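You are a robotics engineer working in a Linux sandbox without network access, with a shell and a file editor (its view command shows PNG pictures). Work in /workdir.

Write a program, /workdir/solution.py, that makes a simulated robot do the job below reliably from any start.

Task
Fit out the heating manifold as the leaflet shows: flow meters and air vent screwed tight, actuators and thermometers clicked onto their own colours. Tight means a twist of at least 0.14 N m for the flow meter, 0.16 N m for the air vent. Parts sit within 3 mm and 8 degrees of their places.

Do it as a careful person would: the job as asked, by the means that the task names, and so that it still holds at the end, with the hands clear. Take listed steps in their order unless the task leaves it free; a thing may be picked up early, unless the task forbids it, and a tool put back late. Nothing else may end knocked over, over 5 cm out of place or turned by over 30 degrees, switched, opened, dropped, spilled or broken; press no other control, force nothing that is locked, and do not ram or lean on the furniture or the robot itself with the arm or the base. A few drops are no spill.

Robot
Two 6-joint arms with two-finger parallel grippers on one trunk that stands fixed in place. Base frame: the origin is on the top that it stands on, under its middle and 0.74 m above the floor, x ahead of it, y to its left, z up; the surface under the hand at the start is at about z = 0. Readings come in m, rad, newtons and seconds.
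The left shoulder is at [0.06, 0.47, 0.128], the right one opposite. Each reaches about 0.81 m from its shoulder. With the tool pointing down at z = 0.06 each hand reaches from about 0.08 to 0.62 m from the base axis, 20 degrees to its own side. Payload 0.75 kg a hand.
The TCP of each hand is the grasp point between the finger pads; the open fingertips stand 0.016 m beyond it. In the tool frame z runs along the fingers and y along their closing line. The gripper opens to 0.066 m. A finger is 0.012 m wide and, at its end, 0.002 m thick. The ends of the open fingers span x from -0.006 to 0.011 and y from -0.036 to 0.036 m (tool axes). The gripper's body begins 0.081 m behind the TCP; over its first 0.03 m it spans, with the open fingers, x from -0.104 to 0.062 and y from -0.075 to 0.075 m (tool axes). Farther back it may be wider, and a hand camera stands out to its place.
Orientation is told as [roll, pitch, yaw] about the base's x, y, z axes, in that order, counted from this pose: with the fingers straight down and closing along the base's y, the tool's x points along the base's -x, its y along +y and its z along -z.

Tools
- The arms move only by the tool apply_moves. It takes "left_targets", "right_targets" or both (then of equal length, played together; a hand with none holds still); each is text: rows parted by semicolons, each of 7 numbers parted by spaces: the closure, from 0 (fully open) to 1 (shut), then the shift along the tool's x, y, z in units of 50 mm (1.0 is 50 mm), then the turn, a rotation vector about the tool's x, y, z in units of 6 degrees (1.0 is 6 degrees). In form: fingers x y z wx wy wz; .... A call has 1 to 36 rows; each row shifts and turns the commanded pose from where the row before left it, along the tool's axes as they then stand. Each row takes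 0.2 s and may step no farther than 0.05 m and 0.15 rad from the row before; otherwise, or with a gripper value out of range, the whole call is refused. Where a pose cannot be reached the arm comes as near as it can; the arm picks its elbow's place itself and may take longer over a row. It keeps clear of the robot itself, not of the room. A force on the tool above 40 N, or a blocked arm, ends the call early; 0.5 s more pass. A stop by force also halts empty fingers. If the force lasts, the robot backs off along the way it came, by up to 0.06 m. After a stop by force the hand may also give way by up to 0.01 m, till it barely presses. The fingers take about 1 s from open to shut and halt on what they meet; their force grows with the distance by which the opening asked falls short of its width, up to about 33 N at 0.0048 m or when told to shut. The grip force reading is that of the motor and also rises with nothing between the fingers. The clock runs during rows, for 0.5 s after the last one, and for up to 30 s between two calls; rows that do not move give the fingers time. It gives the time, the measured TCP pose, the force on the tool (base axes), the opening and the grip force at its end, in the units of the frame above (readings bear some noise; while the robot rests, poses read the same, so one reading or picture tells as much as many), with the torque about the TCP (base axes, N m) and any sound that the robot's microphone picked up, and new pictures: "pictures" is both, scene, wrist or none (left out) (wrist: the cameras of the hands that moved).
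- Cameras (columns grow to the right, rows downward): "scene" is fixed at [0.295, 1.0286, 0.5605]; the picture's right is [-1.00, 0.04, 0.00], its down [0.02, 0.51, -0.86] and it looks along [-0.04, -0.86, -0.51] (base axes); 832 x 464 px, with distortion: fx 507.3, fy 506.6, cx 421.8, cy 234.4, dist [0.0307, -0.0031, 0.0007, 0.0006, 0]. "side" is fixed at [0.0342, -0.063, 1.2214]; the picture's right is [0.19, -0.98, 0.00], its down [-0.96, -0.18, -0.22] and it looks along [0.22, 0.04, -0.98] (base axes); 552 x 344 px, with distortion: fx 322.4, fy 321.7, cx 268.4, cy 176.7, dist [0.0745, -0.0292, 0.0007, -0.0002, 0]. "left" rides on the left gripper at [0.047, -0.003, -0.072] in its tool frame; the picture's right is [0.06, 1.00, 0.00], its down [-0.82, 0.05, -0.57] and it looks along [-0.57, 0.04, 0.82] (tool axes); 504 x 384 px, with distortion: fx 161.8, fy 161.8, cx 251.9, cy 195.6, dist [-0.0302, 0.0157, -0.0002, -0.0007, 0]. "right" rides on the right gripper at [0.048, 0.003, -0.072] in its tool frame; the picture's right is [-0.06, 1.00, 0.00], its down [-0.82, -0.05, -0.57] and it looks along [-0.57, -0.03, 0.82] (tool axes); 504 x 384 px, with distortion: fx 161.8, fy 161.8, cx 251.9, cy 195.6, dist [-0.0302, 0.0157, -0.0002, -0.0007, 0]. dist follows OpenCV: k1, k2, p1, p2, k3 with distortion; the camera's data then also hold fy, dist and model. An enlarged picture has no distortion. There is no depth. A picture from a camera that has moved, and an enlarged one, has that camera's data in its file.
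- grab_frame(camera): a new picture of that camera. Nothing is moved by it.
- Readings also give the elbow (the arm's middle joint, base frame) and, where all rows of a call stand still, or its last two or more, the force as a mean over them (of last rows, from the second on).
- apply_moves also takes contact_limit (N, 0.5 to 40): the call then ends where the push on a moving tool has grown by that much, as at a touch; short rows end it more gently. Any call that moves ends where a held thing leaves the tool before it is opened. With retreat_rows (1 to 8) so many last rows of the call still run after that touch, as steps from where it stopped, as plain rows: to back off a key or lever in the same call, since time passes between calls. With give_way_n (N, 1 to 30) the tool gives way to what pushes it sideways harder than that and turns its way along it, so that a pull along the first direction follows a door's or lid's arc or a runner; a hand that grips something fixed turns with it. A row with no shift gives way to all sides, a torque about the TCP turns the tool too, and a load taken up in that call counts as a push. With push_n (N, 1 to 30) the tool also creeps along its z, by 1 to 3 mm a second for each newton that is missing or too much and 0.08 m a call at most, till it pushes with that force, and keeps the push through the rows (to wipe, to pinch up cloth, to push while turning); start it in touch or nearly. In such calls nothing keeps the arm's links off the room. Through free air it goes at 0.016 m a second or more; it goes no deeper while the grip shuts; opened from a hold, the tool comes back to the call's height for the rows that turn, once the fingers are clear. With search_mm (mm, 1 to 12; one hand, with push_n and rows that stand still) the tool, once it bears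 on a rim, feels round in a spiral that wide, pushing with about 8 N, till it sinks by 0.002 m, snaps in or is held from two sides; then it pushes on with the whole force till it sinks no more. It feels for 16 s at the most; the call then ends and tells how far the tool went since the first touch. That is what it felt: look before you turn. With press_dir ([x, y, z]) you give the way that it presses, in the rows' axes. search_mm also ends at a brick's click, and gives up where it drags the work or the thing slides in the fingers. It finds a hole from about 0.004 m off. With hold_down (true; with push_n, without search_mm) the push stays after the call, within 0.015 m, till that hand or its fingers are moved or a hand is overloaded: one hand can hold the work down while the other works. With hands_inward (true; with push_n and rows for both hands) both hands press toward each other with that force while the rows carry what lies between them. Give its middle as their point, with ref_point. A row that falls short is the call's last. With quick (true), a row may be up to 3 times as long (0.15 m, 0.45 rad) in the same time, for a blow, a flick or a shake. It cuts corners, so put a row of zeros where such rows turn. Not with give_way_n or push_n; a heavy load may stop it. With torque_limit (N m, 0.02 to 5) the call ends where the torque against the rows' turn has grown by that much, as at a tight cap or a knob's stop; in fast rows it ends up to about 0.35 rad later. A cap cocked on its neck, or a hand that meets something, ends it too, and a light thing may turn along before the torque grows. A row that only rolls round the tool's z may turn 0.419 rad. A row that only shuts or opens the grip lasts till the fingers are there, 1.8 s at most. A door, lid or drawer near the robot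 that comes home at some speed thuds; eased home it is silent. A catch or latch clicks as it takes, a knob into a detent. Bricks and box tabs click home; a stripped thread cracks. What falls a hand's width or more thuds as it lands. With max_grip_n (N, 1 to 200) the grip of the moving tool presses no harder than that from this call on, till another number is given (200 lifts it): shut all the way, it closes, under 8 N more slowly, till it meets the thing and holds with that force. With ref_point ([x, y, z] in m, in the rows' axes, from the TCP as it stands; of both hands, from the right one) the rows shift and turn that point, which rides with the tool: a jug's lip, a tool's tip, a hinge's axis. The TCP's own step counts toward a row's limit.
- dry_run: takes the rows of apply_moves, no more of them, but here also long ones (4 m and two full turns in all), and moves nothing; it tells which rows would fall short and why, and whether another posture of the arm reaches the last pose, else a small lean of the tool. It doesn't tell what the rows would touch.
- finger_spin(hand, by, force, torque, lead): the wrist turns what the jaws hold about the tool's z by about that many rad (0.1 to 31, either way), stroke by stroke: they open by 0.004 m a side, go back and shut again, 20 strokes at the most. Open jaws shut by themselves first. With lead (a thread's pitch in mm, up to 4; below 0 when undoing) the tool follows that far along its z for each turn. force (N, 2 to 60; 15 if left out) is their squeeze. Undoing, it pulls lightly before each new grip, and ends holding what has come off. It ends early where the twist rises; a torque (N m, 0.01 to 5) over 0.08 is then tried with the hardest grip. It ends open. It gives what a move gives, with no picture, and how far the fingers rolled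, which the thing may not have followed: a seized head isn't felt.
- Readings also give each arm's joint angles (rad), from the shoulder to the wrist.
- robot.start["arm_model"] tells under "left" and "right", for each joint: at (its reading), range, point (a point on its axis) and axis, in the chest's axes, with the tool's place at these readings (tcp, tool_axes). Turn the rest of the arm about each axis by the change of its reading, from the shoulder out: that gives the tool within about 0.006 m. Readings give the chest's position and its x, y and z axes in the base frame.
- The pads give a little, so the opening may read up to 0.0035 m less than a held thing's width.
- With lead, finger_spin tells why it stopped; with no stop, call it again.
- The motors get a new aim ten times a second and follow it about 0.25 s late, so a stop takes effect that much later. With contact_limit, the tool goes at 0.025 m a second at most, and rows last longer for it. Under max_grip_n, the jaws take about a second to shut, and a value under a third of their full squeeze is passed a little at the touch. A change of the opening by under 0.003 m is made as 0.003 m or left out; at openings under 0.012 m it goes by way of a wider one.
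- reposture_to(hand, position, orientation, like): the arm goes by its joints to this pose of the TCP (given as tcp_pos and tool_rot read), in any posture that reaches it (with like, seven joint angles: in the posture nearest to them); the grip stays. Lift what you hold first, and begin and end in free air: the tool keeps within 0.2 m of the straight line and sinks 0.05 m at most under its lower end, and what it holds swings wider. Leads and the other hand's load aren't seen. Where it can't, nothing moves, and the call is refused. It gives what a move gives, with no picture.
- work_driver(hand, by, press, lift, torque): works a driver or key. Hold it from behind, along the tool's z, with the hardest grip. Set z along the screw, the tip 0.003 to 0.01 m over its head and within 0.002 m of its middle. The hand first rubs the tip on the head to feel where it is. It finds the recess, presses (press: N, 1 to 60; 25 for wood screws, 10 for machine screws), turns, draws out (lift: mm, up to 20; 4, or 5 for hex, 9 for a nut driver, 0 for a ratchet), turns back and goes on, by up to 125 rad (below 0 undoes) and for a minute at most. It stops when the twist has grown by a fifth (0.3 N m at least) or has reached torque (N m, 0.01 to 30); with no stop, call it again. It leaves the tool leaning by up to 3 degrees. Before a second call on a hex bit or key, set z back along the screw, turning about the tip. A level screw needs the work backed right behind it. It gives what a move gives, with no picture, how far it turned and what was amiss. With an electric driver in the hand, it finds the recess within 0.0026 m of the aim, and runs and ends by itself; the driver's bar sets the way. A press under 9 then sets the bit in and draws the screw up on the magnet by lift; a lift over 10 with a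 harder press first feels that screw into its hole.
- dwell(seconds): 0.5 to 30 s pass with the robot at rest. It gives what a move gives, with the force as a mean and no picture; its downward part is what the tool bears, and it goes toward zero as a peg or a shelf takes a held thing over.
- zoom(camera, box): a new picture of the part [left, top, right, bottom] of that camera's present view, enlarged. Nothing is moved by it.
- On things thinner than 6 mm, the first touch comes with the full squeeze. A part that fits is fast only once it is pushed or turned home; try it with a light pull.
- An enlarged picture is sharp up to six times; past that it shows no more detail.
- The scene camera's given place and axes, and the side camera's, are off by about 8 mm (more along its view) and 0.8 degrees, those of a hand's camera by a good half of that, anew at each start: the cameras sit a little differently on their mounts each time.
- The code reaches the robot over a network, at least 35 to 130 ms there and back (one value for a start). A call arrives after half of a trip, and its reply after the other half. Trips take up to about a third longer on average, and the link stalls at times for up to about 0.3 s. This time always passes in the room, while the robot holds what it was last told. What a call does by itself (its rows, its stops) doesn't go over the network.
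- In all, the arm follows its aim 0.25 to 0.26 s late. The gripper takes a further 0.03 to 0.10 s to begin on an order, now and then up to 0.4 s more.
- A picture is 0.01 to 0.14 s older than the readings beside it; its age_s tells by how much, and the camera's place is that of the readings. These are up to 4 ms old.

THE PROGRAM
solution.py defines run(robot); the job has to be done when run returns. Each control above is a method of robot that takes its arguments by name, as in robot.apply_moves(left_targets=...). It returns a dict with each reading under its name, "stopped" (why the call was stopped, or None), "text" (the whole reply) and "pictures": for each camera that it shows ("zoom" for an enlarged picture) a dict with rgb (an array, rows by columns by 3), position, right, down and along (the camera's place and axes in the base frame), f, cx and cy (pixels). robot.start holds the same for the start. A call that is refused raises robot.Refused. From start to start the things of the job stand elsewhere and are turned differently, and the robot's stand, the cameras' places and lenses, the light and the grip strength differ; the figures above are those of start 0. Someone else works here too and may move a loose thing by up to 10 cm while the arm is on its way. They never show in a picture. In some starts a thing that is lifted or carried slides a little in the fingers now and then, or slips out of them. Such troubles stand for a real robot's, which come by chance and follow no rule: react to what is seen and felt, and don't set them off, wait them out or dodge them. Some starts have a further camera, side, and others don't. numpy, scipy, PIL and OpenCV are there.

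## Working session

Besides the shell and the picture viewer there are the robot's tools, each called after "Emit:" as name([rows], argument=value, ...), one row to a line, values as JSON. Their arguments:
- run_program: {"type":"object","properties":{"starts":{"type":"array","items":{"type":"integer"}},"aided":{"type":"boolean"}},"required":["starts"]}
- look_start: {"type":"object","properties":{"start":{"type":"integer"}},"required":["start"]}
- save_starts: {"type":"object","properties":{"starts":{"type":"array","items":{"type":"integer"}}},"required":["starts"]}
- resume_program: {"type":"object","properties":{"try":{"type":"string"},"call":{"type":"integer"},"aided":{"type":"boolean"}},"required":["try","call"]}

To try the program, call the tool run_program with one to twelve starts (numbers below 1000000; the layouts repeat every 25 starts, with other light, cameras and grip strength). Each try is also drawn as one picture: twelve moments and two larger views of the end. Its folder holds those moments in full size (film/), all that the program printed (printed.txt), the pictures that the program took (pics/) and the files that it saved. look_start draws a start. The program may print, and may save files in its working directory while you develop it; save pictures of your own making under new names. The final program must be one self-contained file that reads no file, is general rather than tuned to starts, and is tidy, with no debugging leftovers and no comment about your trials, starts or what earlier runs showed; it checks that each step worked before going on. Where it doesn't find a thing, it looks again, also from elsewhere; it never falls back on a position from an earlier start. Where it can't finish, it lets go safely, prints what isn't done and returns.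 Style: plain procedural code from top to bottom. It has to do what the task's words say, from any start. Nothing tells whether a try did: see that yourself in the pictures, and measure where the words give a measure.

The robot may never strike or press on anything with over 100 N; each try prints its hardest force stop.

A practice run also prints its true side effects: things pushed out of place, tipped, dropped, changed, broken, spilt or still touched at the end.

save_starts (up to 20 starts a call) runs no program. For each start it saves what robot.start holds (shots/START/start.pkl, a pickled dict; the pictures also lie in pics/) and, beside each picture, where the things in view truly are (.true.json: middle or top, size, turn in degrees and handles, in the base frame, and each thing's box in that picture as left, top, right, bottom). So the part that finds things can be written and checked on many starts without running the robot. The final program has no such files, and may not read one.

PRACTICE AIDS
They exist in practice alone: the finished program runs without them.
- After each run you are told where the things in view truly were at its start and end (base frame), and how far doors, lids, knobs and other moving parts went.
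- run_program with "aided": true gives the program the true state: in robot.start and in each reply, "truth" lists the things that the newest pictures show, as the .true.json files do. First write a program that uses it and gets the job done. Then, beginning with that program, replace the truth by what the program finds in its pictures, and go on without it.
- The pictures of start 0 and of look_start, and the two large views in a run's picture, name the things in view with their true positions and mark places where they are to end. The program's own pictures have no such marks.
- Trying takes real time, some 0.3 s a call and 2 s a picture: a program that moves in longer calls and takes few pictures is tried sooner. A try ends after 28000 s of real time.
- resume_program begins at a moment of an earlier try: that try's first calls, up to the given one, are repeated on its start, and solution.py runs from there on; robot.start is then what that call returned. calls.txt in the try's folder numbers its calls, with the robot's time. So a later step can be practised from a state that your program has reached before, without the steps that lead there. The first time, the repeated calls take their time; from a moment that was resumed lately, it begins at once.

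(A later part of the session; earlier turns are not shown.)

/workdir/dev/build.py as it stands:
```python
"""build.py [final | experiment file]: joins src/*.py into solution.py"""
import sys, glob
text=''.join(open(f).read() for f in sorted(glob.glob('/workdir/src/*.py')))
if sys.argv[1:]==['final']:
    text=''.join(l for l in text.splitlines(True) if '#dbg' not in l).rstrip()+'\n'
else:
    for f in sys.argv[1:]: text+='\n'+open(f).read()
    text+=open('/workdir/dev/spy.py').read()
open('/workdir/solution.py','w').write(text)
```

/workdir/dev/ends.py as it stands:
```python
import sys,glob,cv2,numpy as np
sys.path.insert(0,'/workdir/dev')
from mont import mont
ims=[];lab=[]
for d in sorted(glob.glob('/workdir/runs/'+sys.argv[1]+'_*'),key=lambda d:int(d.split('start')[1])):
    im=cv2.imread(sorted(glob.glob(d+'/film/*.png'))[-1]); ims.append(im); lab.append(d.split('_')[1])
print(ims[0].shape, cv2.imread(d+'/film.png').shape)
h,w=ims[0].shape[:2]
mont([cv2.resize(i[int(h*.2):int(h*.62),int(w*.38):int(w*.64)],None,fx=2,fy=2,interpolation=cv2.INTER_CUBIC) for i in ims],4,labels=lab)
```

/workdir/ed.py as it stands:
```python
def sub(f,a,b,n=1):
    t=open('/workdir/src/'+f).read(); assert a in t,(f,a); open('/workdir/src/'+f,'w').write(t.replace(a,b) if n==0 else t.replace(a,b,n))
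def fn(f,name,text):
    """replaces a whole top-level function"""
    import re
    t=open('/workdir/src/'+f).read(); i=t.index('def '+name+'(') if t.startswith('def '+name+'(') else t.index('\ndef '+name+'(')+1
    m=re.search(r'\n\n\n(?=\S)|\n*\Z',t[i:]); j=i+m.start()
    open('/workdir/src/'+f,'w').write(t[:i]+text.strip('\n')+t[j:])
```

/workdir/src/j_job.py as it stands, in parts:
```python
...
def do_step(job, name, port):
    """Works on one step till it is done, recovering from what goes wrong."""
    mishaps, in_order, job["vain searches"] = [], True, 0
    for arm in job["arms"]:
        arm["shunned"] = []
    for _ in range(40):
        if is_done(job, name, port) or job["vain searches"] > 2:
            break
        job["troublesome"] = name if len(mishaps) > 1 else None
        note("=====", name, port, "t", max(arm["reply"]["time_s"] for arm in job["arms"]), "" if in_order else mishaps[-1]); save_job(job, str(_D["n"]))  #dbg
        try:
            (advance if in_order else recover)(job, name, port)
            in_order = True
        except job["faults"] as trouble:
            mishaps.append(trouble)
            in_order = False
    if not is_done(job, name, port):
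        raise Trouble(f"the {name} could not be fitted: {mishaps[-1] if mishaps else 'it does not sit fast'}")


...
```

```bash
cd /workdir && ./sm 057 | cut -c1-190; python3 /tmp/ins.py 057; python3 dev/ends.py 057
```

```text
057_start105 prep 220.700 acts 32 taps 25 staging 2 twists 0.34 0.28 0.27 0.33 0.33 | [884] real s 1920.263 cpu 96.024
     [786] yellow actuator 6 : the part is not in the fingers as it should be
     [786]  stopped in row 6 (right hand): the held thing left the tool
057_start109 prep 201.400 acts 31 taps 28 staging 2 twists 0.38 0.27 0.39 0.38 0.33 | [940] real s 2073.701 cpu 98.347
057_start110 prep 239.100 acts 29 taps 20 staging 1 twists 0.31 0.26 0.35 0.38 0.35 | [774] real s 1759.441 cpu 91.393
     [199]  left hand out of reach, approached as far as the arm can: row 2 (row 2: the arm would meet the robot's body; short by 0.004
     [200]  left hand out of reach, approached as far as the arm can: row 1 (row 1: the arm would meet the robot's body; short by 0.004
057_start111 prep 224.000 acts 32 taps 27 staging 2 twists 0.25 0.24 0.29 0.32 0.33 | [917] real s 1990.194 cpu 101.251
     [168] flow meter 1 : the arm was stopped on its way: stopped in row 5 (left hand): the held thing left the tool; the commanded pose
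     [168]  stopped in row 5 (left hand): the held thing left the tool
057_start112 prep 209.000 acts 36 taps 22 staging 4 twists 0.32 0.32 0.28 0.33 0.35 | [908] real s 1972.642 cpu 106.129
     [450] air vent 8 : the part is not in the fingers as it should be
     [692] blue actuator 4 : the part does not lie as it was thought to
     [450]  stopped in row 7 (left hand): the held thing left the tool
057_start113 prep 220.300 acts 38 taps 19 staging 6 twists 0.27 0.27 0.29 0.32 0.33 | [848] real s 1836.720 cpu 98.080
     [461] air vent 8 : the part does not lie as it was thought to
     [797] red thermometer 9 : no grasp brings it to its place
057_start114 prep 199.000 acts 38 taps 19 staging 3 twists 0.28 0.29 0.29 0.26 0.35 | [799] real s 1777.137 cpu 134.302
     [137] flow meter 1 : the hand does not get to its place
     [281] flow meter 3 : no grasp brings it to its place
     [690] yellow actuator 6 : the part is not seen where it was
     [135]  left hand out of reach, approached as far as the arm can: row 2 (row 2: the arm would meet the robot's body; short by 0.009
     [136]  left hand out of reach, approached as far as the arm can: row 1 (row 1: the arm would meet the robot's body; short by 0.011
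     [137]  left hand out of reach, approached as far as the arm can: row 1 (row 1: the arm would meet the robot's body; short by 0.011
057_start115 prep 188.100 acts 37 taps 22 staging 4 twists 0.29 0.32 0.27 0.29 0.3 | [941] real s 1997.014 cpu 108.249
     [383] collar 1 : the fingers do not find the part
     [444] collar 3 : the hand does not get to its place
     [66]  right hand out of reach, approached as far as the arm can: row 17 (row 17: the arm would meet the robot's body; short by 0.0
     [67]  right hand out of reach, approached as far as the arm can: row 1 (row 1: the arm would meet the robot's body; short by 0.014
057_start116 prep 203.900 acts 35 taps 22 staging 4 twists 0.36 0.29 0.4 0.37 0.36 | [832] real s 1787.728 cpu 114.891
     [267] flow meter 3 : no grasp brings it to its place
     [276]  stopped in row 8 (left hand): the held thing left the tool
057_start117 prep 199.600 acts 36 taps 22 staging 3 twists 0.28 0.34 0.29 0.29 0.3 | [848] real s 1892.791 cpu 135.144
     [265] flow meter 3 : no grasp brings it to its place
     [352] collar 0 : the fingers do not find the part
057_start118 prep 190.300 acts 36 taps 24 staging 3 twists 0.37 0.28 0.53 0.26 0.33 | [919] real s 2006.665 cpu 127.551
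     [271] flow meter 3 : no grasp brings it to its place
     [264]  right hand out of reach, approached as far as the arm can: row 1 (row 1: the arm can't take that pose from this posture; sh
     [279]  stopped in row 6 (left hand): the held thing left the tool
057_start119 prep 193.600 acts 36 taps 21 staging 3 twists 0.37 0.32 0.33 0.39 0.32 | [837] real s 1846.352 cpu 109.068
     [325] collar 1 : the fingers do not find the part
     [644] blue actuator 4 : the part does not lie as it was thought to
insert 48 of 96
  felt [0.6, 0.7, 0.7, 0.7, 0.7, 0.7, 0.7, 0.8, 0.8, 0.8, 0.8, 0.8, 0.8, 0.8, 0.9, 0.9, 0.9, 1.0, 1.0, 1.0, 1.0, 1.0, 1.0, 1.0, 1.1, 1.1, 1.1, 1.1, 1.1, 1.2, 1.2, 1.2, 1.3, 1.3, 1.3, 1.3, 1.3, 1.3, 1.3, 1.4, 1.4, 1.4, 1.5, 1.5, 1.5, 1.5, 1.6, 1.7]
  seen [-1.87, -1.8, -1.47, -1.47, -1.34, -1.34, -1.24, -1.19, -1.03, -1.01, -0.96, -0.91, -0.85, -0.58, -0.58, -0.54, -0.52, -0.45, -0.41, -0.38, -0.38, -0.37, -0.36, -0.36, -0.29, -0.27, -0.26, -0.26, -0.19, -0.18, -0.05, -0.05, -0.04, -0.0, 0.03, 0.07, 0.08, 0.09, 0.24, 0.28, 0.28, 0.28, 0.43, 0.47, 0.56, 0.73, 1.95, 2.51]
  max Fz [30, 31, 31, 31, 32, 33, 33, 35]
  after mounting: seen pct [-0.9 -0.7 -0.1  0.3  1.6  2.8  4.3] snaps 0 48
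collar 0 of 58
  felt []
  seen []
  max Fz []
  after mounting: seen pct [-0.7 -0.6 -0.3 -0.1  0.1  0.5  0.6] snaps 0 48
actuator 3 of 66
  felt [0.6, 1.0, 1.0]
  seen [-0.2, 0.01, 0.22]
  max Fz [22, 26, 26]
  after mounting: seen pct [-0.7 -0.3  0.   0.2  0.4  0.9  1.5] snaps 45 48
thermometer 1 of 27
  felt [0.3]
  seen [0.12]
  max Fz [21]
  after mounting: seen pct [-0.7 -0.6 -0.2 -0.   0.4  0.8  3.3] snaps 23 24
(400, 640, 3) (1000, 1280, 3)
```

View /tmp/a.png

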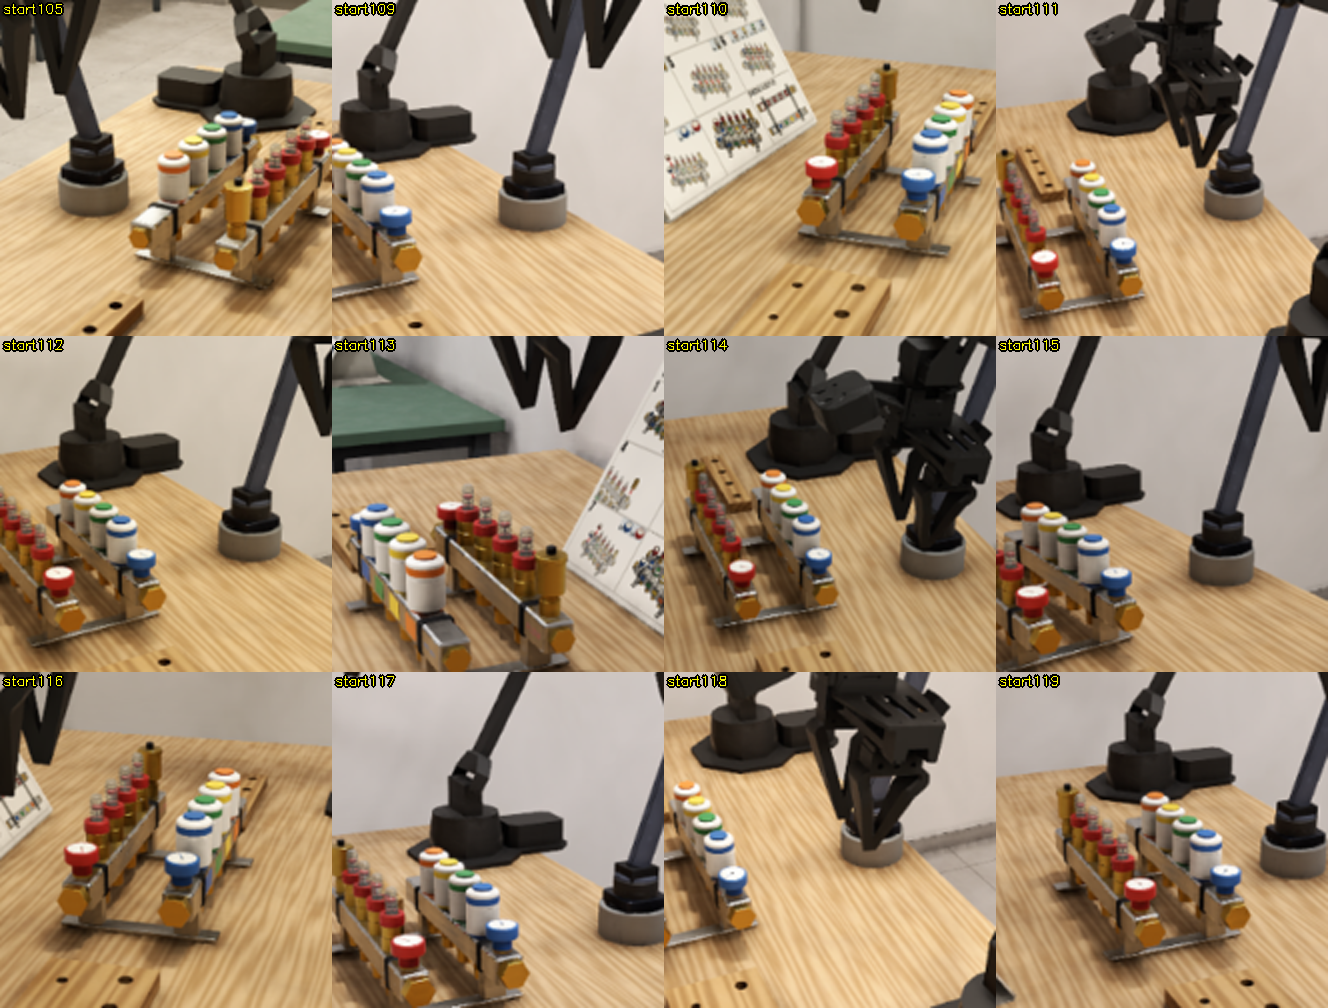

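```bash
cd /workdir && cat > /tmp/e.py <<'E'
import sys; sys.path.insert(0,'/workdir')
from ed import sub
sub('j_job.py','''            mishaps.append(trouble)
''','''            print(f"Mishap with the {name}: {trouble}.")
            mishaps.append(trouble)
''')
E
python3 /tmp/e.py && python3 dev/build.py final && python3 -m py_compile solution.py && cp solution.py keep/final_v3.py && cp -r src keep/src_v5 && md5sum solution.py && diff solution.py keep/final_v2.py; grep -n -i -E "dbg|note\(|show\(|open\(|pickle|truth|save_job" solution.py; awk 'length>124' solution.py | wc -l; python3 -m pyflakes solution.py 2>&1 | head
```

```text
8adb9375f4b0e3c4c12a5edcffbb94a3  solution.py
1870c1870
<         part["fast"] = miss[2] < .0014 and kind == "collar" and not crooked
---
>         part["fast"] = miss[2] < .0014 and kind not in SCREWED + CLICKED and not crooked
1943,1946c1943
<     """Presses the part down with the fingertips, harder and harder, till it clicks or sinks no more.
< 
<     For a part without a click, the height at which the fingertips come to rest tells more than the picture does.
<     """
---
>     """Presses the part down with the fingertips, harder and harder, till it clicks or sinks no more."""
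1955c1952
<     felt = push_in(arm, grasp, home, -.003, .003, forces, 35 + 3 * part["presses"])[2]
---
>     push_in(arm, grasp, home, -.003, .003, forces, 35 + 3 * part["presses"])
1959,1962c1956,1957
<     seated = kind_of(part) not in CLICKED and 0 < felt < .002
<     part["locked"] |= seated or arm["clicks"] > clicks or part["presses"] > 2
<     height = inspect(job, arm, part)[1]
<     part["fast"] |= seated and height < .0045
---
>     part["locked"] |= arm["clicks"] > clicks or kind_of(part) not in CLICKED or part["presses"] > 2
>     inspect(job, arm, part)
2120d2114
<             print(f"Mishap with the {name}: {trouble}.")
0
python3.13: No module named pyflakes
```

Emit:
run_program(starts=[120,121,122,123,124,125,126,127,128,129,130,131])

```text
start 120: the program ran to its end; ended at 1431 s after 787 calls; force stops 0; side effects: none; picture: runs/058_start120/film.png
truly, at the start (base frame, m): locking collar middle [0.467, 0.061, 0.007], turned 62.0 degrees; locking collar middle [0.282, 0.49, 0.007], turned -67.0 degrees; locking collar middle [0.472, 0.181, 0.007], turned 131.0 degrees; locking collar middle [0.508, 0.392, 0.007], turned -146.0 degrees; valve insert middle [0.163, -0.041, 0.016], turned -126.0 degrees; valve insert middle [0.468, -0.005, 0.016], turned 124.0 degrees; valve insert middle [0.223, -0.204, 0.016], turned -176.0 degrees; valve insert middle [0.346, -0.55, 0.016], turned -64.0 degrees; yellow actuator middle [0.407, -0.461, 0.02], turned 17.0 degrees; blue actuator middle [0.091, -0.248, 0.02], turned -153.0 degrees; green actuator middle [0.391, -0.283, 0.02], turned -87.0 degrees; orange actuator middle [0.499, -0.307, 0.02], turned 136.0 degrees; flow meter middle [0.529, 0.19, 0.011], turned 153.0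 degrees; flow meter middle [0.126, 0.199, 0.011], turned 157.0 degrees; flow meter middle [0.175, 0.388, 0.011], turned 13.0 degrees; flow meter middle [0.14, 0.093, 0.011], turned 88.0 degrees
truly, at the end (base frame, m): locking collar middle [0.38, -0.08, 0.113], turned 86.0 degrees; locking collar middle [0.379, -0.024, 0.113], turned 93.0 degrees; locking collar middle [0.379, 0.086, 0.113], turned 103.0 degrees; locking collar middle [0.379, 0.031, 0.113], turned 74.0 degrees; valve insert middle [0.269, 0.086, 0.095], turned -109.0 degrees; valve insert middle [0.269, -0.024, 0.095], turned 169.0 degrees; valve insert middle [0.27, -0.079, 0.095], turned -168.0 degrees; valve insert middle [0.27, 0.03, 0.095], turned 10.0 degrees; yellow actuator middle [0.269, -0.025, 0.108], turned -96.0 degrees; blue actuator middle [0.269, 0.085, 0.108], turned -176.0 degrees; green actuator middle [0.269, 0.03, 0.108], turned -133.0 degrees; orange actuator middle [0.269, -0.08, 0.108], turned -89.0 degrees; flow meter middle [0.379, 0.031, 0.114], turned -172.0 degrees; flow meter middle [0.379, 0.086, 0.114], turned -125.0 degrees; flow meter middle [0.379, -0.024, 0.114], turned -162.0 degrees; flow meter middle [0.379, -0.079, 0.114], turned 172.0 degrees
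Mishap with the red thermometer: no grasp brings it to its place.
The manifold is fitted out.

start 121: the program ran to its end; ended at 129 s after 53 calls; force stops 0; side effects: none; picture: runs/058_start121/film.png
truly, at the start (base frame, m): locking collar middle [0.311, 0.629, 0.007], turned 65.0 degrees; locking collar middle [0.45, 0.377, 0.007], turned 137.0 degrees; locking collar middle [0.212, 0.459, 0.007], turned -74.0 degrees; locking collar middle [0.437, 0.58, 0.007], turned -16.0 degrees; valve insert middle [0.359, -0.114, 0.016], turned 143.0 degrees; valve insert middle [0.194, 0.015, 0.016], turned 87.0 degrees; valve insert middle [0.446, 0.03, 0.016], turned -172.0 degrees; valve insert middle [0.36, -0.173, 0.016], turned 123.0 degrees; yellow actuator middle [0.326, -0.457, 0.02], turned -158.0 degrees; blue actuator middle [0.498, -0.051, 0.02], turned -111.0 degrees; green actuator middle [0.43, -0.122, 0.02], turned 4.0 degrees; orange actuator middle [0.134, -0.121, 0.02], turned -72.0 degrees; flow meter middle [0.563, 0.365, 0.011], turned -92.0 degrees; flow meter middle [0.475, 0.258, 0.011], turned 79.0 degrees; flow meter middle [0.369, 0.303, 0.011], turned 17.0 degrees; flow meter middle [0.448, 0.472, 0.011], turned 30.0 degrees
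truly, at the end (base frame, m): locking collar middle [0.311, 0.629, 0.007], turned 65.0 degrees; locking collar middle [0.45, 0.377, 0.007], turned 137.0 degrees; locking collar middle [0.212, 0.459, 0.007], turned -74.0 degrees; locking collar middle [0.437, 0.58, 0.007], turned -16.0 degrees; valve insert middle [0.359, -0.114, 0.016], turned 143.0 degrees; valve insert middle [0.194, 0.015, 0.016], turned 87.0 degrees; valve insert middle [0.446, 0.03, 0.016], turned -172.0 degrees; valve insert middle [0.36, -0.173, 0.016], turned 123.0 degrees; yellow actuator middle [0.326, -0.457, 0.02], turned -158.0 degrees; blue actuator middle [0.498, -0.051, 0.02], turned -111.0 degrees; green actuator middle [0.43, -0.122, 0.02], turned 4.0 degrees; orange actuator middle [0.134, -0.121, 0.02], turned -72.0 degrees; flow meter middle [0.563, 0.365, 0.011], turned -92.0 degrees; flow meter middle [0.475, 0.258, 0.011], turned 79.0 degrees; flow meter middle [0.369, 0.303, 0.011], turned 17.0 degrees; flow meter middle [0.448, 0.472, 0.011], turned 30.0 degrees
Stopped: the manifold is not seen well enough.
Not done: flow meter, flow meter, flow meter, flow meter, collar, collar, collar, collar, air vent, valve insert, valve insert, valve insert, valve insert, blue actuator, green actuator, yellow actuator, orange actuator, red thermometer, blue thermometer.

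start 122: the program ran to its end; ended at 1474 s after 810 calls; force stops 0; side effects: none; picture: runs/058_start122/film.png
truly, at the start (base frame, m): locking collar middle [0.447, 0.282, 0.007], turned -136.0 degrees; locking collar middle [0.577, 0.386, 0.007], turned -153.0 degrees; locking collar middle [0.505, -0.04, 0.007], turned 162.0 degrees; locking collar middle [0.452, -0.049, 0.007], turned 145.0 degrees; valve insert middle [0.463, -0.473, 0.016], turned 151.0 degrees; valve insert middle [0.152, -0.34, 0.016], turned 60.0 degrees; valve insert middle [0.457, -0.263, 0.016], turned 1.0 degrees; valve insert middle [0.362, -0.509, 0.016], turned -46.0 degrees; yellow actuator middle [0.145, -0.203, 0.02], turned 86.0 degrees; blue actuator middle [0.395, -0.407, 0.02], turned 99.0 degrees; green actuator middle [0.302, -0.549, 0.02], turned -3.0 degrees; orange actuator middle [0.551, -0.211, 0.02], turned -12.0 degrees; flow meter middle [0.424, 0.437, 0.011], turned 109.0 degrees; flow meter middle [0.465, 0.203, 0.011], turned 153.0 degrees; flow meter middle [0.182, 0.166, 0.011], turned 117.0 degrees; flow meter middle [0.548, 0.501, 0.011], turned 60.0 degrees
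truly, at the end (base frame, m): locking collar middle [0.379, 0.082, 0.113], turned -162.0 degrees; locking collar middle [0.378, 0.026, 0.113], turned 162.0 degrees; locking collar middle [0.377, -0.028, 0.113], turned -167.0 degrees; locking collar middle [0.375, -0.084, 0.113], turned 61.0 degrees; valve insert middle [0.269, 0.028, 0.095], turned -147.0 degrees; valve insert middle [0.266, -0.08, 0.095], turned -166.0 degrees; valve insert middle [0.267, -0.026, 0.095], turned 29.0 degrees; yellow actuator middle [0.267, -0.026, 0.108], turned -88.0 degrees; blue actuator middle [0.269, 0.084, 0.108], turned -135.0 degrees; green actuator middle [0.268, 0.029, 0.108], turned -99.0 degrees; orange actuator middle [0.266, -0.081, 0.108], turned -81.0 degrees; flow meter middle [0.377, -0.028, 0.114], turned 173.0 degrees; flow meter middle [0.379, 0.082, 0.114], turned 9.0 degrees; flow meter middle [0.378, 0.027, 0.114], turned -139.0 degrees; flow meter middle [0.376, -0.083, 0.114], turned 169.0 degrees; air vent middle [0.374, -0.141, 0.113], turned 92.0 degrees
Mishap with the red thermometer: no grasp brings it to its place.
The manifold is fitted out.

start 123: the program ran to its end; ended at 1560 s after 833 calls; force stops 0; side effects: none; picture: runs/058_start123/film.png
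truly, at the start (base frame, m): locking collar middle [0.287, 0.437, 0.007], turned 3.0 degrees; locking collar middle [0.442, -0.061, 0.007], turned -22.0 degrees; locking collar middle [0.402, 0.291, 0.007], turned 33.0 degrees; locking collar middle [0.383, 0.21, 0.007], turned 13.0 degrees; valve insert middle [0.356, -0.257, 0.016], turned -29.0 degrees; valve insert middle [0.324, -0.411, 0.016], turned 159.0 degrees; valve insert middle [0.379, -0.409, 0.016], turned 81.0 degrees; valve insert middle [0.45, -0.422, 0.016], turned -47.0 degrees; yellow actuator middle [0.47, -0.482, 0.02], turned 29.0 degrees; blue actuator middle [0.304, -0.489, 0.02], turned -92.0 degrees; green actuator middle [0.332, -0.333, 0.02], turned -154.0 degrees; orange actuator middle [0.413, -0.146, 0.02], turned 61.0 degrees; flow meter middle [0.418, 0.461, 0.011], turned -157.0 degrees; flow meter middle [0.376, 0.368, 0.011], turned -127.0 degrees; flow meter middle [0.413, 0.044, 0.011], turned -127.0 degrees; flow meter middle [0.131, 0.169, 0.011], turned 176.0 degrees
truly, at the end (base frame, m): locking collar middle [0.328, -0.132, 0.113], turned 174.0 degrees; locking collar middle [0.33, -0.021, 0.113], turned -150.0 degrees; locking collar middle [0.329, -0.077, 0.113], turned -41.0 degrees; locking collar middle [0.331, 0.034, 0.113], turned -11.0 degrees; valve insert middle [0.219, -0.13, 0.095], turned -52.0 degrees; valve insert middle [0.22, -0.02, 0.095], turned -130.0 degrees; valve insert middle [0.221, 0.035, 0.095], turned 143.0 degrees; valve insert middle [0.219, -0.075, 0.095], turned -2.0 degrees; yellow actuator middle [0.219, -0.075, 0.108], turned -91.0 degrees; blue actuator middle [0.22, 0.035, 0.108], turned -90.0 degrees; green actuator middle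 [0.22, -0.02, 0.108], turned -61.0 degrees; orange actuator middle [0.219, -0.13, 0.108], turned -90.0 degrees; flow meter middle [0.33, 0.033, 0.114], turned 23.0 degrees; flow meter middle [0.329, -0.077, 0.114], turned 153.0 degrees; flow meter middle [0.329, -0.132, 0.114], turned -41.0 degrees; flow meter middle [0.33, -0.022, 0.114], turned 145.0 degrees
The manifold is fitted out.

start 124: the program ran to its end; ended at 1502 s after 783 calls; force stops 0; side effects: none; picture: runs/058_start124/film.png
truly, at the start (base frame, m): locking collar middle [0.164, 0.342, 0.007], turned 147.0 degrees; locking collar middle [0.363, 0.568, 0.007], turned 95.0 degrees; locking collar middle [0.489, 0.105, 0.007], turned 48.0 degrees; locking collar middle [0.488, 0.539, 0.007], turned -57.0 degrees; valve insert middle [0.211, -0.267, 0.016], turned 9.0 degrees; valve insert middle [0.534, -0.023, 0.016], turned 178.0 degrees; valve insert middle [0.202, -0.112, 0.016], turned -126.0 degrees; valve insert middle [0.424, -0.374, 0.016], turned -126.0 degrees; yellow actuator middle [0.292, -0.502, 0.02], turned 164.0 degrees; blue actuator middle [0.399, -0.287, 0.02], turned 79.0 degrees; green actuator middle [0.361, -0.17, 0.02], turned -59.0 degrees; orange actuator middle [0.474, -0.219, 0.02], turned -172.0 degrees; flow meter middle [0.494, 0.38, 0.011], turned 146.0 degrees; flow meter middle [0.499, 0.219, 0.011], turned -89.0 degrees; flow meter middle [0.571, 0.311, 0.011], turned -64.0 degrees; flow meter middle [0.164, 0.242, 0.011], turned 169.0 degrees
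truly, at the end (base frame, m): locking collar middle [0.378, -0.03, 0.113], turned -120.0 degrees; locking collar middle [0.379, 0.135, 0.113], turned 11.0 degrees; locking collar middle [0.379, 0.025, 0.113], turned 36.0 degrees; locking collar middle [0.379, 0.08, 0.113], turned -134.0 degrees; valve insert middle [0.269, 0.079, 0.095], turned 34.0 degrees; valve insert middle [0.269, 0.135, 0.095], turned -156.0 degrees; valve insert middle [0.269, -0.03, 0.095], turned -79.0 degrees; yellow actuator middle [0.269, 0.025, 0.108], turned -180.0 degrees; blue actuator middle [0.269, 0.135, 0.108], turned -167.0 degrees; green actuator middle [0.269, 0.08, 0.108], turned -75.0 degrees; orange actuator middle [0.269, -0.03, 0.108], turned -88.0 degrees; flow meter middle [0.379, 0.134, 0.114], turned 70.0 degrees; flow meter middle [0.379, 0.079, 0.114], turned -125.0 degrees; flow meter middle [0.379, 0.024, 0.114], turned 12.0 degrees; flow meter middle [0.379, -0.031, 0.114], turned 177.0 degrees; air vent middle [0.378, -0.089, 0.113], turned -178.0 degrees
Mishap with the flow meter: the part does not lie as it was thought to.
The manifold is fitted out.

start 125: the program ran to its end; ended at 1499 s after 782 calls; force stops 0; side effects: none; picture: runs/058_start125/film.png
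truly, at the start (base frame, m): locking collar middle [0.122, 0.311, 0.007], turned -149.0 degrees; locking collar middle [0.475, 0.118, 0.007], turned -172.0 degrees; locking collar middle [0.494, 0.55, 0.007], turned -152.0 degrees; locking collar middle [0.22, 0.45, 0.007], turned 14.0 degrees; valve insert middle [0.135, -0.265, 0.016], turned 3.0 degrees; valve insert middle [0.497, -0.056, 0.016], turned -119.0 degrees; valve insert middle [0.194, -0.067, 0.016], turned -173.0 degrees; valve insert middle [0.432, -0.18, 0.016], turned -145.0 degrees; yellow actuator middle [0.113, -0.005, 0.02], turned 128.0 degrees; blue actuator middle [0.478, -0.117, 0.02], turned 9.0 degrees; green actuator middle [0.358, -0.339, 0.02], turned 65.0 degrees; orange actuator middle [0.567, -0.249, 0.02], turned -172.0 degrees; flow meter middle [0.589, 0.471, 0.011], turned 133.0 degrees; flow meter middle [0.517, 0.45, 0.011], turned -41.0 degrees; flow meter middle [0.453, 0.344, 0.011], turned -109.0 degrees; flow meter middle [0.453, 0.397, 0.011], turned 38.0 degrees
truly, at the end (base frame, m): locking collar middle [0.379, 0.075, 0.113], turned -105.0 degrees; locking collar middle [0.378, 0.186, 0.113], turned 169.0 degrees; locking collar middle [0.379, 0.13, 0.113], turned 154.0 degrees; locking collar middle [0.378, 0.02, 0.113], turned 51.0 degrees; valve insert middle [0.269, 0.075, 0.095], turned -20.0 degrees; valve insert middle [0.269, 0.02, 0.095], turned -110.0 degrees; valve insert middle [0.268, 0.186, 0.095], turned 143.0 degrees; valve insert middle [0.269, 0.13, 0.095], turned -136.0 degrees; yellow actuator middle [0.269, 0.075, 0.108], turned -126.0 degrees; blue actuator middle [0.269, 0.185, 0.108], turned 110.0 degrees; green actuator middle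 [0.269, 0.13, 0.108], turned -119.0 degrees; orange actuator middle [0.268, 0.02, 0.108], turned -90.0 degrees; flow meter middle [0.379, 0.185, 0.114], turned 25.0 degrees; flow meter middle [0.379, 0.075, 0.114], turned -103.0 degrees; flow meter middle [0.379, 0.13, 0.114], turned -124.0 degrees; flow meter middle [0.378, 0.02, 0.114], turned -157.0 degrees
Mishap with the yellow actuator: the part does not lie as it was thought to.
The manifold is fitted out.

start 126: the program ran to its end; ended at 1554 s after 839 calls; force stops 0; side effects: none; picture: runs/058_start126/film.png
truly, at the start (base frame, m): locking collar middle [0.113, -0.011, 0.007], turned -47.0 degrees; locking collar middle [0.248, 0.38, 0.007], turned -59.0 degrees; locking collar middle [0.561, 0.086, 0.007], turned 111.0 degrees; locking collar middle [0.441, 0.152, 0.007], turned -56.0 degrees; valve insert middle [0.422, -0.602, 0.016], turned 123.0 degrees; valve insert middle [0.217, -0.495, 0.016], turned -175.0 degrees; valve insert middle [0.286, -0.297, 0.016], turned -100.0 degrees; valve insert middle [0.453, -0.252, 0.016], turned -148.0 degrees; yellow actuator middle [0.396, -0.401, 0.02], turned 170.0 degrees; blue actuator middle [0.167, -0.266, 0.02], turned 19.0 degrees; green actuator middle [0.257, -0.648, 0.02], turned -115.0 degrees; orange actuator middle [0.492, -0.417, 0.02], turned 144.0 degrees; flow meter middle [0.485, 0.336, 0.011], turned 106.0 degrees; flow meter middle [0.175, 0.16, 0.011], turned -128.0 degrees; flow meter middle [0.147, 0.256, 0.011], turned -151.0 degrees; flow meter middle [0.477, 0.052, 0.011], turned -36.0 degrees
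truly, at the end (base frame, m): locking collar middle [0.379, -0.017, 0.113], turned -117.0 degrees; locking collar middle [0.377, -0.182, 0.113], turned 174.0 degrees; locking collar middle [0.378, -0.126, 0.113], turned 17.0 degrees; locking collar middle [0.379, -0.072, 0.113], turned -40.0 degrees; valve insert middle [0.27, -0.015, 0.095], turned -157.0 degrees; valve insert middle [0.268, -0.125, 0.095], turned 112.0 degrees; valve insert middle [0.268, -0.18, 0.095], turned -145.0 degrees; valve insert middle [0.269, -0.07, 0.095], turned 160.0 degrees; yellow actuator middle [0.268, -0.125, 0.108], turned -91.0 degrees; blue actuator middle [0.269, -0.015, 0.108], turned 156.0 degrees; green actuator middle [0.269, -0.07, 0.108], turned -89.0 degrees; orange actuator middle [0.268, -0.18, 0.108], turned -93.0 degrees; flow meter middle [0.379, -0.017, 0.114], turned 35.0 degrees; flow meter middle [0.378, -0.127, 0.114], turned 153.0 degrees; flow meter middle [0.379, -0.072, 0.114], turned 136.0 degrees; flow meter middle [0.378, -0.182, 0.114], turned -5.0 degrees
Mishap with the orange actuator: the part does not lie as it was thought to.
Mishap with the blue thermometer: the part does not lie as it was thought to.
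The manifold is fitted out.

start 127: the program ran to its end; ended at 1596 s after 888 calls; force stops 0; side effects: none; picture: runs/058_start127/film.png
truly, at the start (base frame, m): locking collar middle [0.468, 0.12, 0.007], turned 55.0 degrees; locking collar middle [0.479, 0.218, 0.007], turned -104.0 degrees; locking collar middle [0.603, 0.359, 0.007], turned 32.0 degrees; locking collar middle [0.5, 0.327, 0.007], turned 23.0 degrees; valve insert middle [0.225, -0.276, 0.016], turned 170.0 degrees; valve insert middle [0.37, -0.424, 0.016], turned 83.0 degrees; valve insert middle [0.202, -0.113, 0.016], turned -29.0 degrees; valve insert middle [0.376, -0.249, 0.016], turned -144.0 degrees; yellow actuator middle [0.415, -0.331, 0.02], turned 61.0 degrees; blue actuator middle [0.397, -0.578, 0.02], turned -17.0 degrees; green actuator middle [0.233, -0.549, 0.02], turned 142.0 degrees; orange actuator middle [0.481, -0.013, 0.02], turned -119.0 degrees; flow meter middle [0.19, 0.035, 0.011], turned -11.0 degrees; flow meter middle [0.383, 0.162, 0.011], turned 50.0 degrees; flow meter middle [0.098, 0.185, 0.011], turned 158.0 degrees; flow meter middle [0.336, 0.457, 0.011], turned -10.0 degrees
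truly, at the end (base frame, m): locking collar middle [0.379, 0.033, 0.113], turned 45.0 degrees; locking collar middle [0.378, -0.023, 0.113], turned -103.0 degrees; locking collar middle [0.377, -0.077, 0.113], turned -8.0 degrees; locking collar middle [0.377, -0.132, 0.113], turned 3.0 degrees; valve insert middle [0.27, 0.035, 0.095], turned -155.0 degrees; valve insert middle [0.268, -0.075, 0.095], turned 134.0 degrees; valve insert middle [0.269, -0.02, 0.095], turned 44.0 degrees; valve insert middle [0.267, -0.13, 0.095], turned -177.0 degrees; yellow actuator middle [0.267, -0.075, 0.108], turned -90.0 degrees; blue actuator middle [0.269, 0.035, 0.108], turned 162.0 degrees; green actuator middle [0.268, -0.02, 0.108], turned 82.0 degrees; orange actuator middle [0.266, -0.13, 0.108], turned -74.0 degrees; flow meter middle [0.377, -0.077, 0.114], turned 160.0 degrees; flow meter middle [0.376, -0.132, 0.114], turned -67.0 degrees; flow meter middle [0.379, 0.033, 0.114], turned 46.0 degrees; flow meter middle [0.378, -0.022, 0.114], turned -175.0 degrees
Mishap with the flow meter: no grasp brings it to its place.
Mishap with the flow meter: no grasp brings it to its place.
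Mishap with the collar: the part is not seen where it was.
Mishap with the collar: the part does not lie as it was thought to.
The manifold is fitted out.

start 128: the program ran to its end; ended at 1491 s after 811 calls; force stops 0; side effects: none; picture: runs/058_start128/film.png
truly, at the start (base frame, m): locking collar middle [0.397, 0.201, 0.007], turned -55.0 degrees; locking collar middle [0.481, 0.036, 0.007], turned -73.0 degrees; locking collar middle [0.396, -0.106, 0.007], turned -178.0 degrees; locking collar middle [0.411, 0.016, 0.007], turned -96.0 degrees; valve insert middle [0.412, -0.383, 0.016], turned 90.0 degrees; valve insert middle [0.38, -0.609, 0.016], turned 136.0 degrees; valve insert middle [0.498, -0.577, 0.016], turned -125.0 degrees; valve insert middle [0.369, -0.4, 0.016], turned -118.0 degrees; yellow actuator middle [0.316, -0.49, 0.02], turned -32.0 degrees; blue actuator middle [0.237, -0.696, 0.02], turned -93.0 degrees; green actuator middle [0.406, -0.323, 0.02], turned -82.0 degrees; orange actuator middle [0.123, -0.32, 0.02], turned -5.0 degrees; flow meter middle [0.147, 0.281, 0.011], turned -5.0 degrees; flow meter middle [0.222, 0.357, 0.011], turned 141.0 degrees; flow meter middle [0.373, 0.358, 0.011], turned 39.0 degrees; flow meter middle [0.045, -0.091, 0.011], turned -62.0 degrees
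truly, at the end (base frame, m): locking collar middle [0.33, -0.23, 0.113], turned -47.0 degrees; locking collar middle [0.329, -0.121, 0.113], turned -17.0 degrees; locking collar middle [0.329, -0.176, 0.113], turned 121.0 degrees; locking collar middle [0.33, -0.065, 0.113], turned -137.0 degrees; valve insert middle [0.22, -0.175, 0.095], turned 69.0 degrees; valve insert middle [0.22, -0.065, 0.095], turned -134.0 degrees; valve insert middle [0.22, -0.23, 0.095], turned -47.0 degrees; valve insert middle [0.22, -0.12, 0.095], turned -67.0 degrees; yellow actuator middle [0.22, -0.175, 0.108], turned -90.0 degrees; blue actuator middle [0.22, -0.065, 0.108], turned -91.0 degrees; green actuator middle [0.22, -0.12, 0.108], turned -93.0 degrees; orange actuator middle [0.22, -0.23, 0.108], turned -62.0 degrees; flow meter middle [0.33, -0.175, 0.114], turned 146.0 degrees; flow meter middle [0.33, -0.23, 0.114], turned -32.0 degrees; flow meter middle [0.33, -0.065, 0.114], turned 99.0 degrees; flow meter middle [0.33, -0.12, 0.114], turned -50.0 degrees
The manifold is fitted out.

start 129: the program ran to its end; ended at 1604 s after 831 calls; force stops 0; side effects: none; picture: runs/058_start129/film.png
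truly, at the start (base frame, m): locking collar middle [0.529, 0.295, 0.007], turned 127.0 degrees; locking collar middle [0.201, 0.273, 0.007], turned 148.0 degrees; locking collar middle [0.468, 0.09, 0.007], turned -70.0 degrees; locking collar middle [0.26, 0.442, 0.007], turned 0.0 degrees; valve insert middle [0.239, -0.362, 0.016], turned -115.0 degrees; valve insert middle [0.463, -0.118, 0.016], turned -110.0 degrees; valve insert middle [0.494, -0.3, 0.016], turned 172.0 degrees; yellow actuator middle [0.382, -0.392, 0.02], turned -6.0 degrees; blue actuator middle [0.416, -0.245, 0.02], turned 21.0 degrees; green actuator middle [0.468, -0.055, 0.02], turned -30.0 degrees; orange actuator middle [0.153, -0.052, 0.02], turned -164.0 degrees; flow meter middle [0.43, 0.369, 0.011], turned -30.0 degrees; flow meter middle [0.267, 0.339, 0.011], turned 14.0 degrees; flow meter middle [0.149, 0.197, 0.011], turned 119.0 degrees; flow meter middle [0.424, 0.522, 0.011], turned 105.0 degrees; air vent middle [0.537, 0.207, 0.015], turned 11.0 degrees
truly, at the end (base frame, m): locking collar middle [0.379, 0.085, 0.113], turned 78.0 degrees; locking collar middle [0.379, 0.03, 0.113], turned 148.0 degrees; locking collar middle [0.378, -0.08, 0.113], turned -28.0 degrees; locking collar middle [0.379, -0.025, 0.113], turned 175.0 degrees; valve insert middle [0.27, 0.085, 0.095], turned -37.0 degrees; valve insert middle [0.27, -0.025, 0.095], turned -170.0 degrees; valve insert middle [0.269, 0.03, 0.095], turned -148.0 degrees; yellow actuator middle [0.269, -0.025, 0.108], turned -91.0 degrees; blue actuator middle [0.27, 0.085, 0.108], turned 179.0 degrees; green actuator middle [0.269, 0.03, 0.108], turned 180.0 degrees; orange actuator middle [0.269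, -0.08, 0.108], turned -90.0 degrees; flow meter middle [0.379, -0.08, 0.114], turned 95.0 degrees; flow meter middle [0.379, -0.025, 0.114], turned -108.0 degrees; flow meter middle [0.379, 0.03, 0.114], turned -174.0 degrees; flow meter middle [0.38, 0.085, 0.114], turned 56.0 degrees; air vent middle [0.378, -0.138, 0.113], turned -177.0 degrees
Mishap with the flow meter: no grasp brings it to its place.
Mishap with the collar: the fingers do not find the part.
Mishap with the air vent: the part has shifted too far in the fingers.
The manifold is fitted out.

start 130: the program ran to its end; ended at 1446 s after 772 calls; force stops 0; side effects: none; picture: runs/058_start130/film.png
truly, at the start (base frame, m): locking collar middle [0.507, 0.343, 0.007], turned -106.0 degrees; locking collar middle [0.365, 0.3, 0.007], turned 45.0 degrees; locking collar middle [0.439, 0.353, 0.007], turned -34.0 degrees; locking collar middle [0.409, 0.172, 0.007], turned -94.0 degrees; valve insert middle [0.326, -0.393, 0.016], turned -171.0 degrees; valve insert middle [0.067, -0.202, 0.016], turned 124.0 degrees; valve insert middle [0.239, -0.231, 0.016], turned 106.0 degrees; valve insert middle [0.482, -0.29, 0.016], turned -5.0 degrees; yellow actuator middle [0.026, -0.307, 0.02], turned 81.0 degrees; blue actuator middle [0.33, -0.323, 0.02], turned -11.0 degrees; green actuator middle [0.198, -0.556, 0.02], turned -80.0 degrees; orange actuator middle [0.342, -0.234, 0.02], turned 96.0 degrees; flow meter middle [0.286, 0.498, 0.011], turned -170.0 degrees; flow meter middle [0.034, 0.218, 0.011], turned 160.0 degrees; flow meter middle [0.315, 0.304, 0.011], turned -25.0 degrees; flow meter middle [0.376, 0.524, 0.011], turned -23.0 degrees
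truly, at the end (base frame, m): locking collar middle [0.279, 0.086, 0.113], turned -154.0 degrees; locking collar middle [0.279, -0.024, 0.113], turned 7.0 degrees; locking collar middle [0.279, 0.031, 0.113], turned -79.0 degrees; locking collar middle [0.279, -0.079, 0.113], turned -105.0 degrees; valve insert middle [0.169, 0.086, 0.095], turned 121.0 degrees; valve insert middle [0.169, -0.024, 0.095], turned 148.0 degrees; yellow actuator middle [0.169, -0.025, 0.108], turned -74.0 degrees; blue actuator middle [0.169, 0.085, 0.108], turned -123.0 degrees; green actuator middle [0.169, 0.03, 0.108], turned -75.0 degrees; orange actuator middle [0.169, -0.08, 0.108], turned -149.0 degrees; flow meter middle [0.279, 0.03, 0.114], turned 24.0 degrees; flow meter middle [0.279, -0.025, 0.114], turned 172.0 degrees; flow meter middle [0.279, -0.08, 0.114], turned 169.0 degrees; flow meter middle [0.279, 0.085, 0.114], turned 22.0 degrees; air vent middle [0.279, -0.138, 0.113], turned -167.0 degrees; red thermometer middle [0.279, 0.14, 0.092], turned -47.0 degrees
Mishap with the collar: the part does not lie as it was thought to.
The manifold is fitted out.

start 131: the program ran to its end; ended at 1643 s after 886 calls; force stops 0; side effects: none; picture: runs/058_start131/film.png
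truly, at the start (base frame, m): locking collar middle [0.58, 0.292, 0.007], turned -27.0 degrees; locking collar middle [0.144, 0.094, 0.007], turned 155.0 degrees; locking collar middle [0.437, -0.101, 0.007], turned 55.0 degrees; locking collar middle [0.385, 0.309, 0.007], turned -166.0 degrees; valve insert middle [0.182, -0.423, 0.016], turned -73.0 degrees; valve insert middle [0.145, -0.213, 0.016], turned -12.0 degrees; valve insert middle [0.414, -0.433, 0.016], turned -152.0 degrees; valve insert middle [0.079, -0.166, 0.016], turned -34.0 degrees; yellow actuator middle [0.102, -0.327, 0.02], turned 111.0 degrees; blue actuator middle [0.44, -0.517, 0.02], turned -57.0 degrees; green actuator middle [0.392, -0.368, 0.02], turned 102.0 degrees; orange actuator middle [0.132, -0.622, 0.02], turned 68.0 degrees; flow meter middle [0.532, 0.186, 0.011], turned 12.0 degrees; flow meter middle [0.106, 0.268, 0.011], turned 135.0 degrees; flow meter middle [0.432, 0.176, 0.011], turned 67.0 degrees; flow meter middle [0.279, 0.412, 0.011], turned 109.0 degrees
truly, at the end (base frame, m): locking collar middle [0.328, -0.125, 0.113], turned -107.0 degrees; locking collar middle [0.329, -0.016, 0.113], turned 179.0 degrees; locking collar middle [0.328, -0.07, 0.113], turned 56.0 degrees; locking collar middle [0.328, -0.18, 0.113], turned -83.0 degrees; valve insert middle [0.219, -0.18, 0.095], turned 101.0 degrees; valve insert middle [0.219, -0.07, 0.095], turned -24.0 degrees; valve insert middle [0.219, -0.125, 0.095], turned -40.0 degrees; valve insert middle [0.219, -0.015, 0.095], turned -40.0 degrees; yellow actuator middle [0.219, -0.125, 0.108], turned -92.0 degrees; blue actuator middle [0.219, -0.015, 0.108], turned -134.0 degrees; green actuator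 middle [0.219, -0.07, 0.108], turned -89.0 degrees; orange actuator middle [0.219, -0.18, 0.108], turned -79.0 degrees; flow meter middle [0.329, -0.071, 0.114], turned -161.0 degrees; flow meter middle [0.329, -0.181, 0.114], turned -118.0 degrees; flow meter middle [0.329, -0.016, 0.114], turned 82.0 degrees; flow meter middle [0.329, -0.126, 0.114], turned -5.0 degrees
Mishap with the valve insert: the part does not lie as it was thought to.
The manifold is fitted out.
```

```bash
cd /workdir && cat src/e_calib.py; ls runs/058_start121/pics/*.png | wc -l; python3 dev/mont.py 6 260 $(ls runs/058_start121/pics/*.png)
```

```text
# ---------------------------------------------------------------- calibrating on the manifold

PORT_CONTRAST = 23


def guess_ports(job, view, centre, reach, headings):
    """The likeliest places of the ports near the centre, by the colours of their tops."""
    half, loose = 85, 6
    plan = plan_view(job, view, centre, reach + half * CELL, PORT_LEVEL)
    off = np.hypot(*np.mgrid[-12:13, -12:13]) * CELL
    kernel = np.float32((off < .014) - .45 * (abs(off - .021) < .004))
    tops = {look: cv2.filter2D(np.maximum(plan["maps"][look], 0), -1, kernel) for look in ("brass", "red", "blue")}
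    strain = (np.mgrid[-loose:loose + 1, -loose:loose + 1] ** 2).sum(0) * .8
    nearby = {look: grey_dilation(top, structure=-strain) for look, top in tops.items()}
    span, layouts, scores = len(plan["seen"]) - 2 * half, [], []
    for heading in headings:
        layouts.append([(SHAPES[port["name"]]["looks"][-2], *np.round(port["foot"][1::-1] / CELL + half).astype(int))
                        for port in ports_at(np.zeros(3), about(2, heading))])
        scores.append(sum(nearby[look][i:i + span, j:j + span] for look, i, j in layouts[-1]))
    scores = np.array(scores)
    for _ in range(3):
        k, row, column = np.unravel_index(scores.argmax(), scores.shape)
        scores[:, max(row - 8, 0):row + 9, max(column - 8, 0):column + 9] = -np.inf
        ports = ports_at(spot_of(plan, [column + half, row + half], PORT_LEVEL), about(2, headings[k]))
        spots, weights = [], []
        for look, i, j in layouts[k]:
            window = tops[look][row + i - loose:row + i + loose + 1, column + j - loose:column + j + loose + 1] - strain / 2
            di, dj = np.unravel_index(window.argmax(), window.shape)
            spots.append(spot_of(plan, [column + j + dj - loose, row + i + di - loose], PORT_LEVEL))
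            weights.append([np.clip(window.max() / 60 - .4, 0, .6)])
        from_eye, pixels = np.array([port["foot"] for port in ports]) - view["p"], project(view, np.array(spots))

        def misfit(motion):
            now = project(view, view["p"] + motion[:3] + from_eye @ turn(motion[3:]).T)
            return np.concatenate([((now - pixels) * weights).ravel(), motion[:3] / .02, motion[3:] / .07])

        motion = least_squares(misfit, np.zeros(6), x_scale=.01, loss="cauchy").x
        R = turn(motion[3:])
        yield [moved(port, view["p"] + motion[:3] - R @ view["p"], R) for port in ports]


def pose_of(ports):
    """The manifold's pose from its ports."""
    spots, plain = (np.array([port["foot"] for port in some[:8]]) for some in (ports, ports_at(np.zeros(3), np.eye(3))))
    return spots.mean(0), Rotation.align_vectors(spots - spots.mean(0), plain)[0].as_matrix()


def calibrate(job):
    """Solves for the manifold's place and both arms' errors from all sightings, and drops a sighting that disagrees."""
    arms = [arm for arm in job["arms"] if arm["sightings"]]
    tables = [[np.array(column) for column in zip(*arm["sightings"])] for arm in arms]

    def misses(values):
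        centre, heading = values[:3], about(2, values[3])
        for arm, errors, (q, spots, axes, weights) in zip(arms, values[4:].reshape(-1, 18), tables):
            p, R = camera_pose(arm, q, errors)
            yield apply(weights, np.hstack([(p - centre) @ heading - spots, turn_of(heading.T @ R @ back(axes))]))

    def misfit(values):
        return np.concatenate([np.vstack(list(misses(values))).ravel(), (values[2:] - expected) / spread[2:]])

    spread = np.concatenate([[.1, .1, .004, .5], *[ERROR_SPREAD] * len(arms)])
    expected = np.append(PORT_LEVEL, np.zeros(len(spread) - 3))
    values = np.concatenate([job["manifold"][0], turn_of(job["manifold"][1])[2:], *[arm["errors"] for arm in arms]])
    values = least_squares(misfit, values, x_scale=spread, loss="soft_l1", f_scale=2).x
    job["manifold"] = values[:3], about(2, values[3])
    for arm, errors, rows in zip(arms, values[4:].reshape(-1, 18), list(misses(values))):
        arm["errors"] = errors
        arm["res"] = norm(rows)  #dbg
        if len(rows) > 3 and norm(rows).max() > 10:
            del arm["sightings"][norm(rows).argmax()]
            return calibrate(job)


def note_sighting(job, arm, view, found):
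    """Notes where the camera was in the manifold's axes, and how well that is known, and calibrates anew."""
    p, R = pose_of(found["things"])
    spread = np.linalg.inv(found["information"] / 4 + np.eye(6)) + np.diag(np.repeat([.0003, .0015], 3) ** 2)
    weights = np.linalg.cholesky(np.linalg.inv(spread)).T @ np.kron(np.eye(2), R)
    arm["sightings"].append([view["q"], (view["p"] - p) @ R, R.T @ view["R"], weights])
    job["manifold"] = job["manifold"] or (p, about(2, turn_of(R)[2]))
    calibrate(job)


def seek_ports(job, arm, reach, swing, fewest):
    """Takes a wide picture and looks for the manifold's ports this far from where they are thought to be.

    The contrast of their edges sets the gain that makes up for a soft or dark camera.
    """
    centre, R = job["manifold"] or (np.array([.3, 0, PORT_LEVEL]), np.eye(3))
    view = look_at(arm, np.array([port["foot"] for port in ports_at(centre, R)]), reach)
    for ports in guess_ports(job, view, centre, reach, turn_of(R)[2] + np.radians(np.arange(-swing, swing + 1, 3))):
        for slack in (.004, .002):
            found = fit(view, ports, view["p"], [.03] * 3 + [.08] * 3, slack, rounds=7)
            ports = found["things"]
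        note("seek", arm["side"], found["quality"], arm["gain"], found["weakest"], found["points"], found["seen"], (pose_of(ports)[0] - centre) * 1000); show(view, ports, "seek")  #dbg
        if found["quality"] > .55:
            arm["gain"] = float(np.clip(arm["gain"] * (PORT_CONTRAST / found["contrast"]) ** .4, 1, 2))
        if found["quality"] > .7 and found["weakest"] > .4 and found["seen"] >= fewest:
            return view, found
    return view, None


def ring_votes(job, view, seats):
    """For each seat, how much of its ring shows each of the actuators' colours."""
    angles = np.arange(48) * np.pi / 24
    ring = np.column_stack([.016 * np.cos(angles), .016 * np.sin(angles), np.full(48, -.0135)])
    pixels = project(view, np.array([seat["foot"] + ring for seat in seats]))
    facing = np.array([ring[:, :2] @ (view["p"] - seat["foot"])[:2] > 0 for seat in seats])
    seen = facing & unmasked(view, pixels)
    alike = likeness(sample(tones_of(job, view), pixels))
    return np.column_stack([(np.maximum(alike[colour], 0) * seen).sum(1) for colour in ACTUATOR_COLOURS])


def calibrate_on_manifold(job, arm):
    """Looks at the manifold from postures that differ as much as they can."""
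    take_turn(job, arm)
    tried = []
    while len(arm["sightings"]) < 9:
        if len(tried) == 24:
            raise Trouble("the manifold is not seen well enough")
        centre = job["manifold"][0] if job["manifold"] else np.array([.3, 0, PORT_LEVEL])
        if len(arm["sightings"]) > 1:
            target = centre + SHOULDERS[arm["side"]] * [0, .1, 0]
            q = np.vstack([viewpoints(job, arm, target, distance, .7) for distance in (.17, .23)])
            merit = np.min([norm((q - other) * [2, 2, 2, 1.5, 1.5, .6]) for other in tried], 0) - .1 * effort(arm, q)
        else:
            q = np.vstack([viewpoints(job, arm, centre, distance, .6) for distance in (.27, .33)])
            merit = abs(camera_pose(arm, q)[1][:, 1, 0]) - .05 * effort(arm, q)
            merit -= sum(2 * (norm(q - other) < .5) for other in tried)
        tried.append(q[merit.argmax()])
        travel(job, arm, tried[-1])
        search = (.03, 6, 7) if len(arm["sightings"]) > 1 else (.08, 15, 10) if job["manifold"] else (.2, 24, 10)
        view, found = seek_ports(job, arm, *search)
        if found:
            note_sighting(job, arm, view, found)
            job["rings"] += ring_votes(job, view, found["things"][4:8])


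28
```

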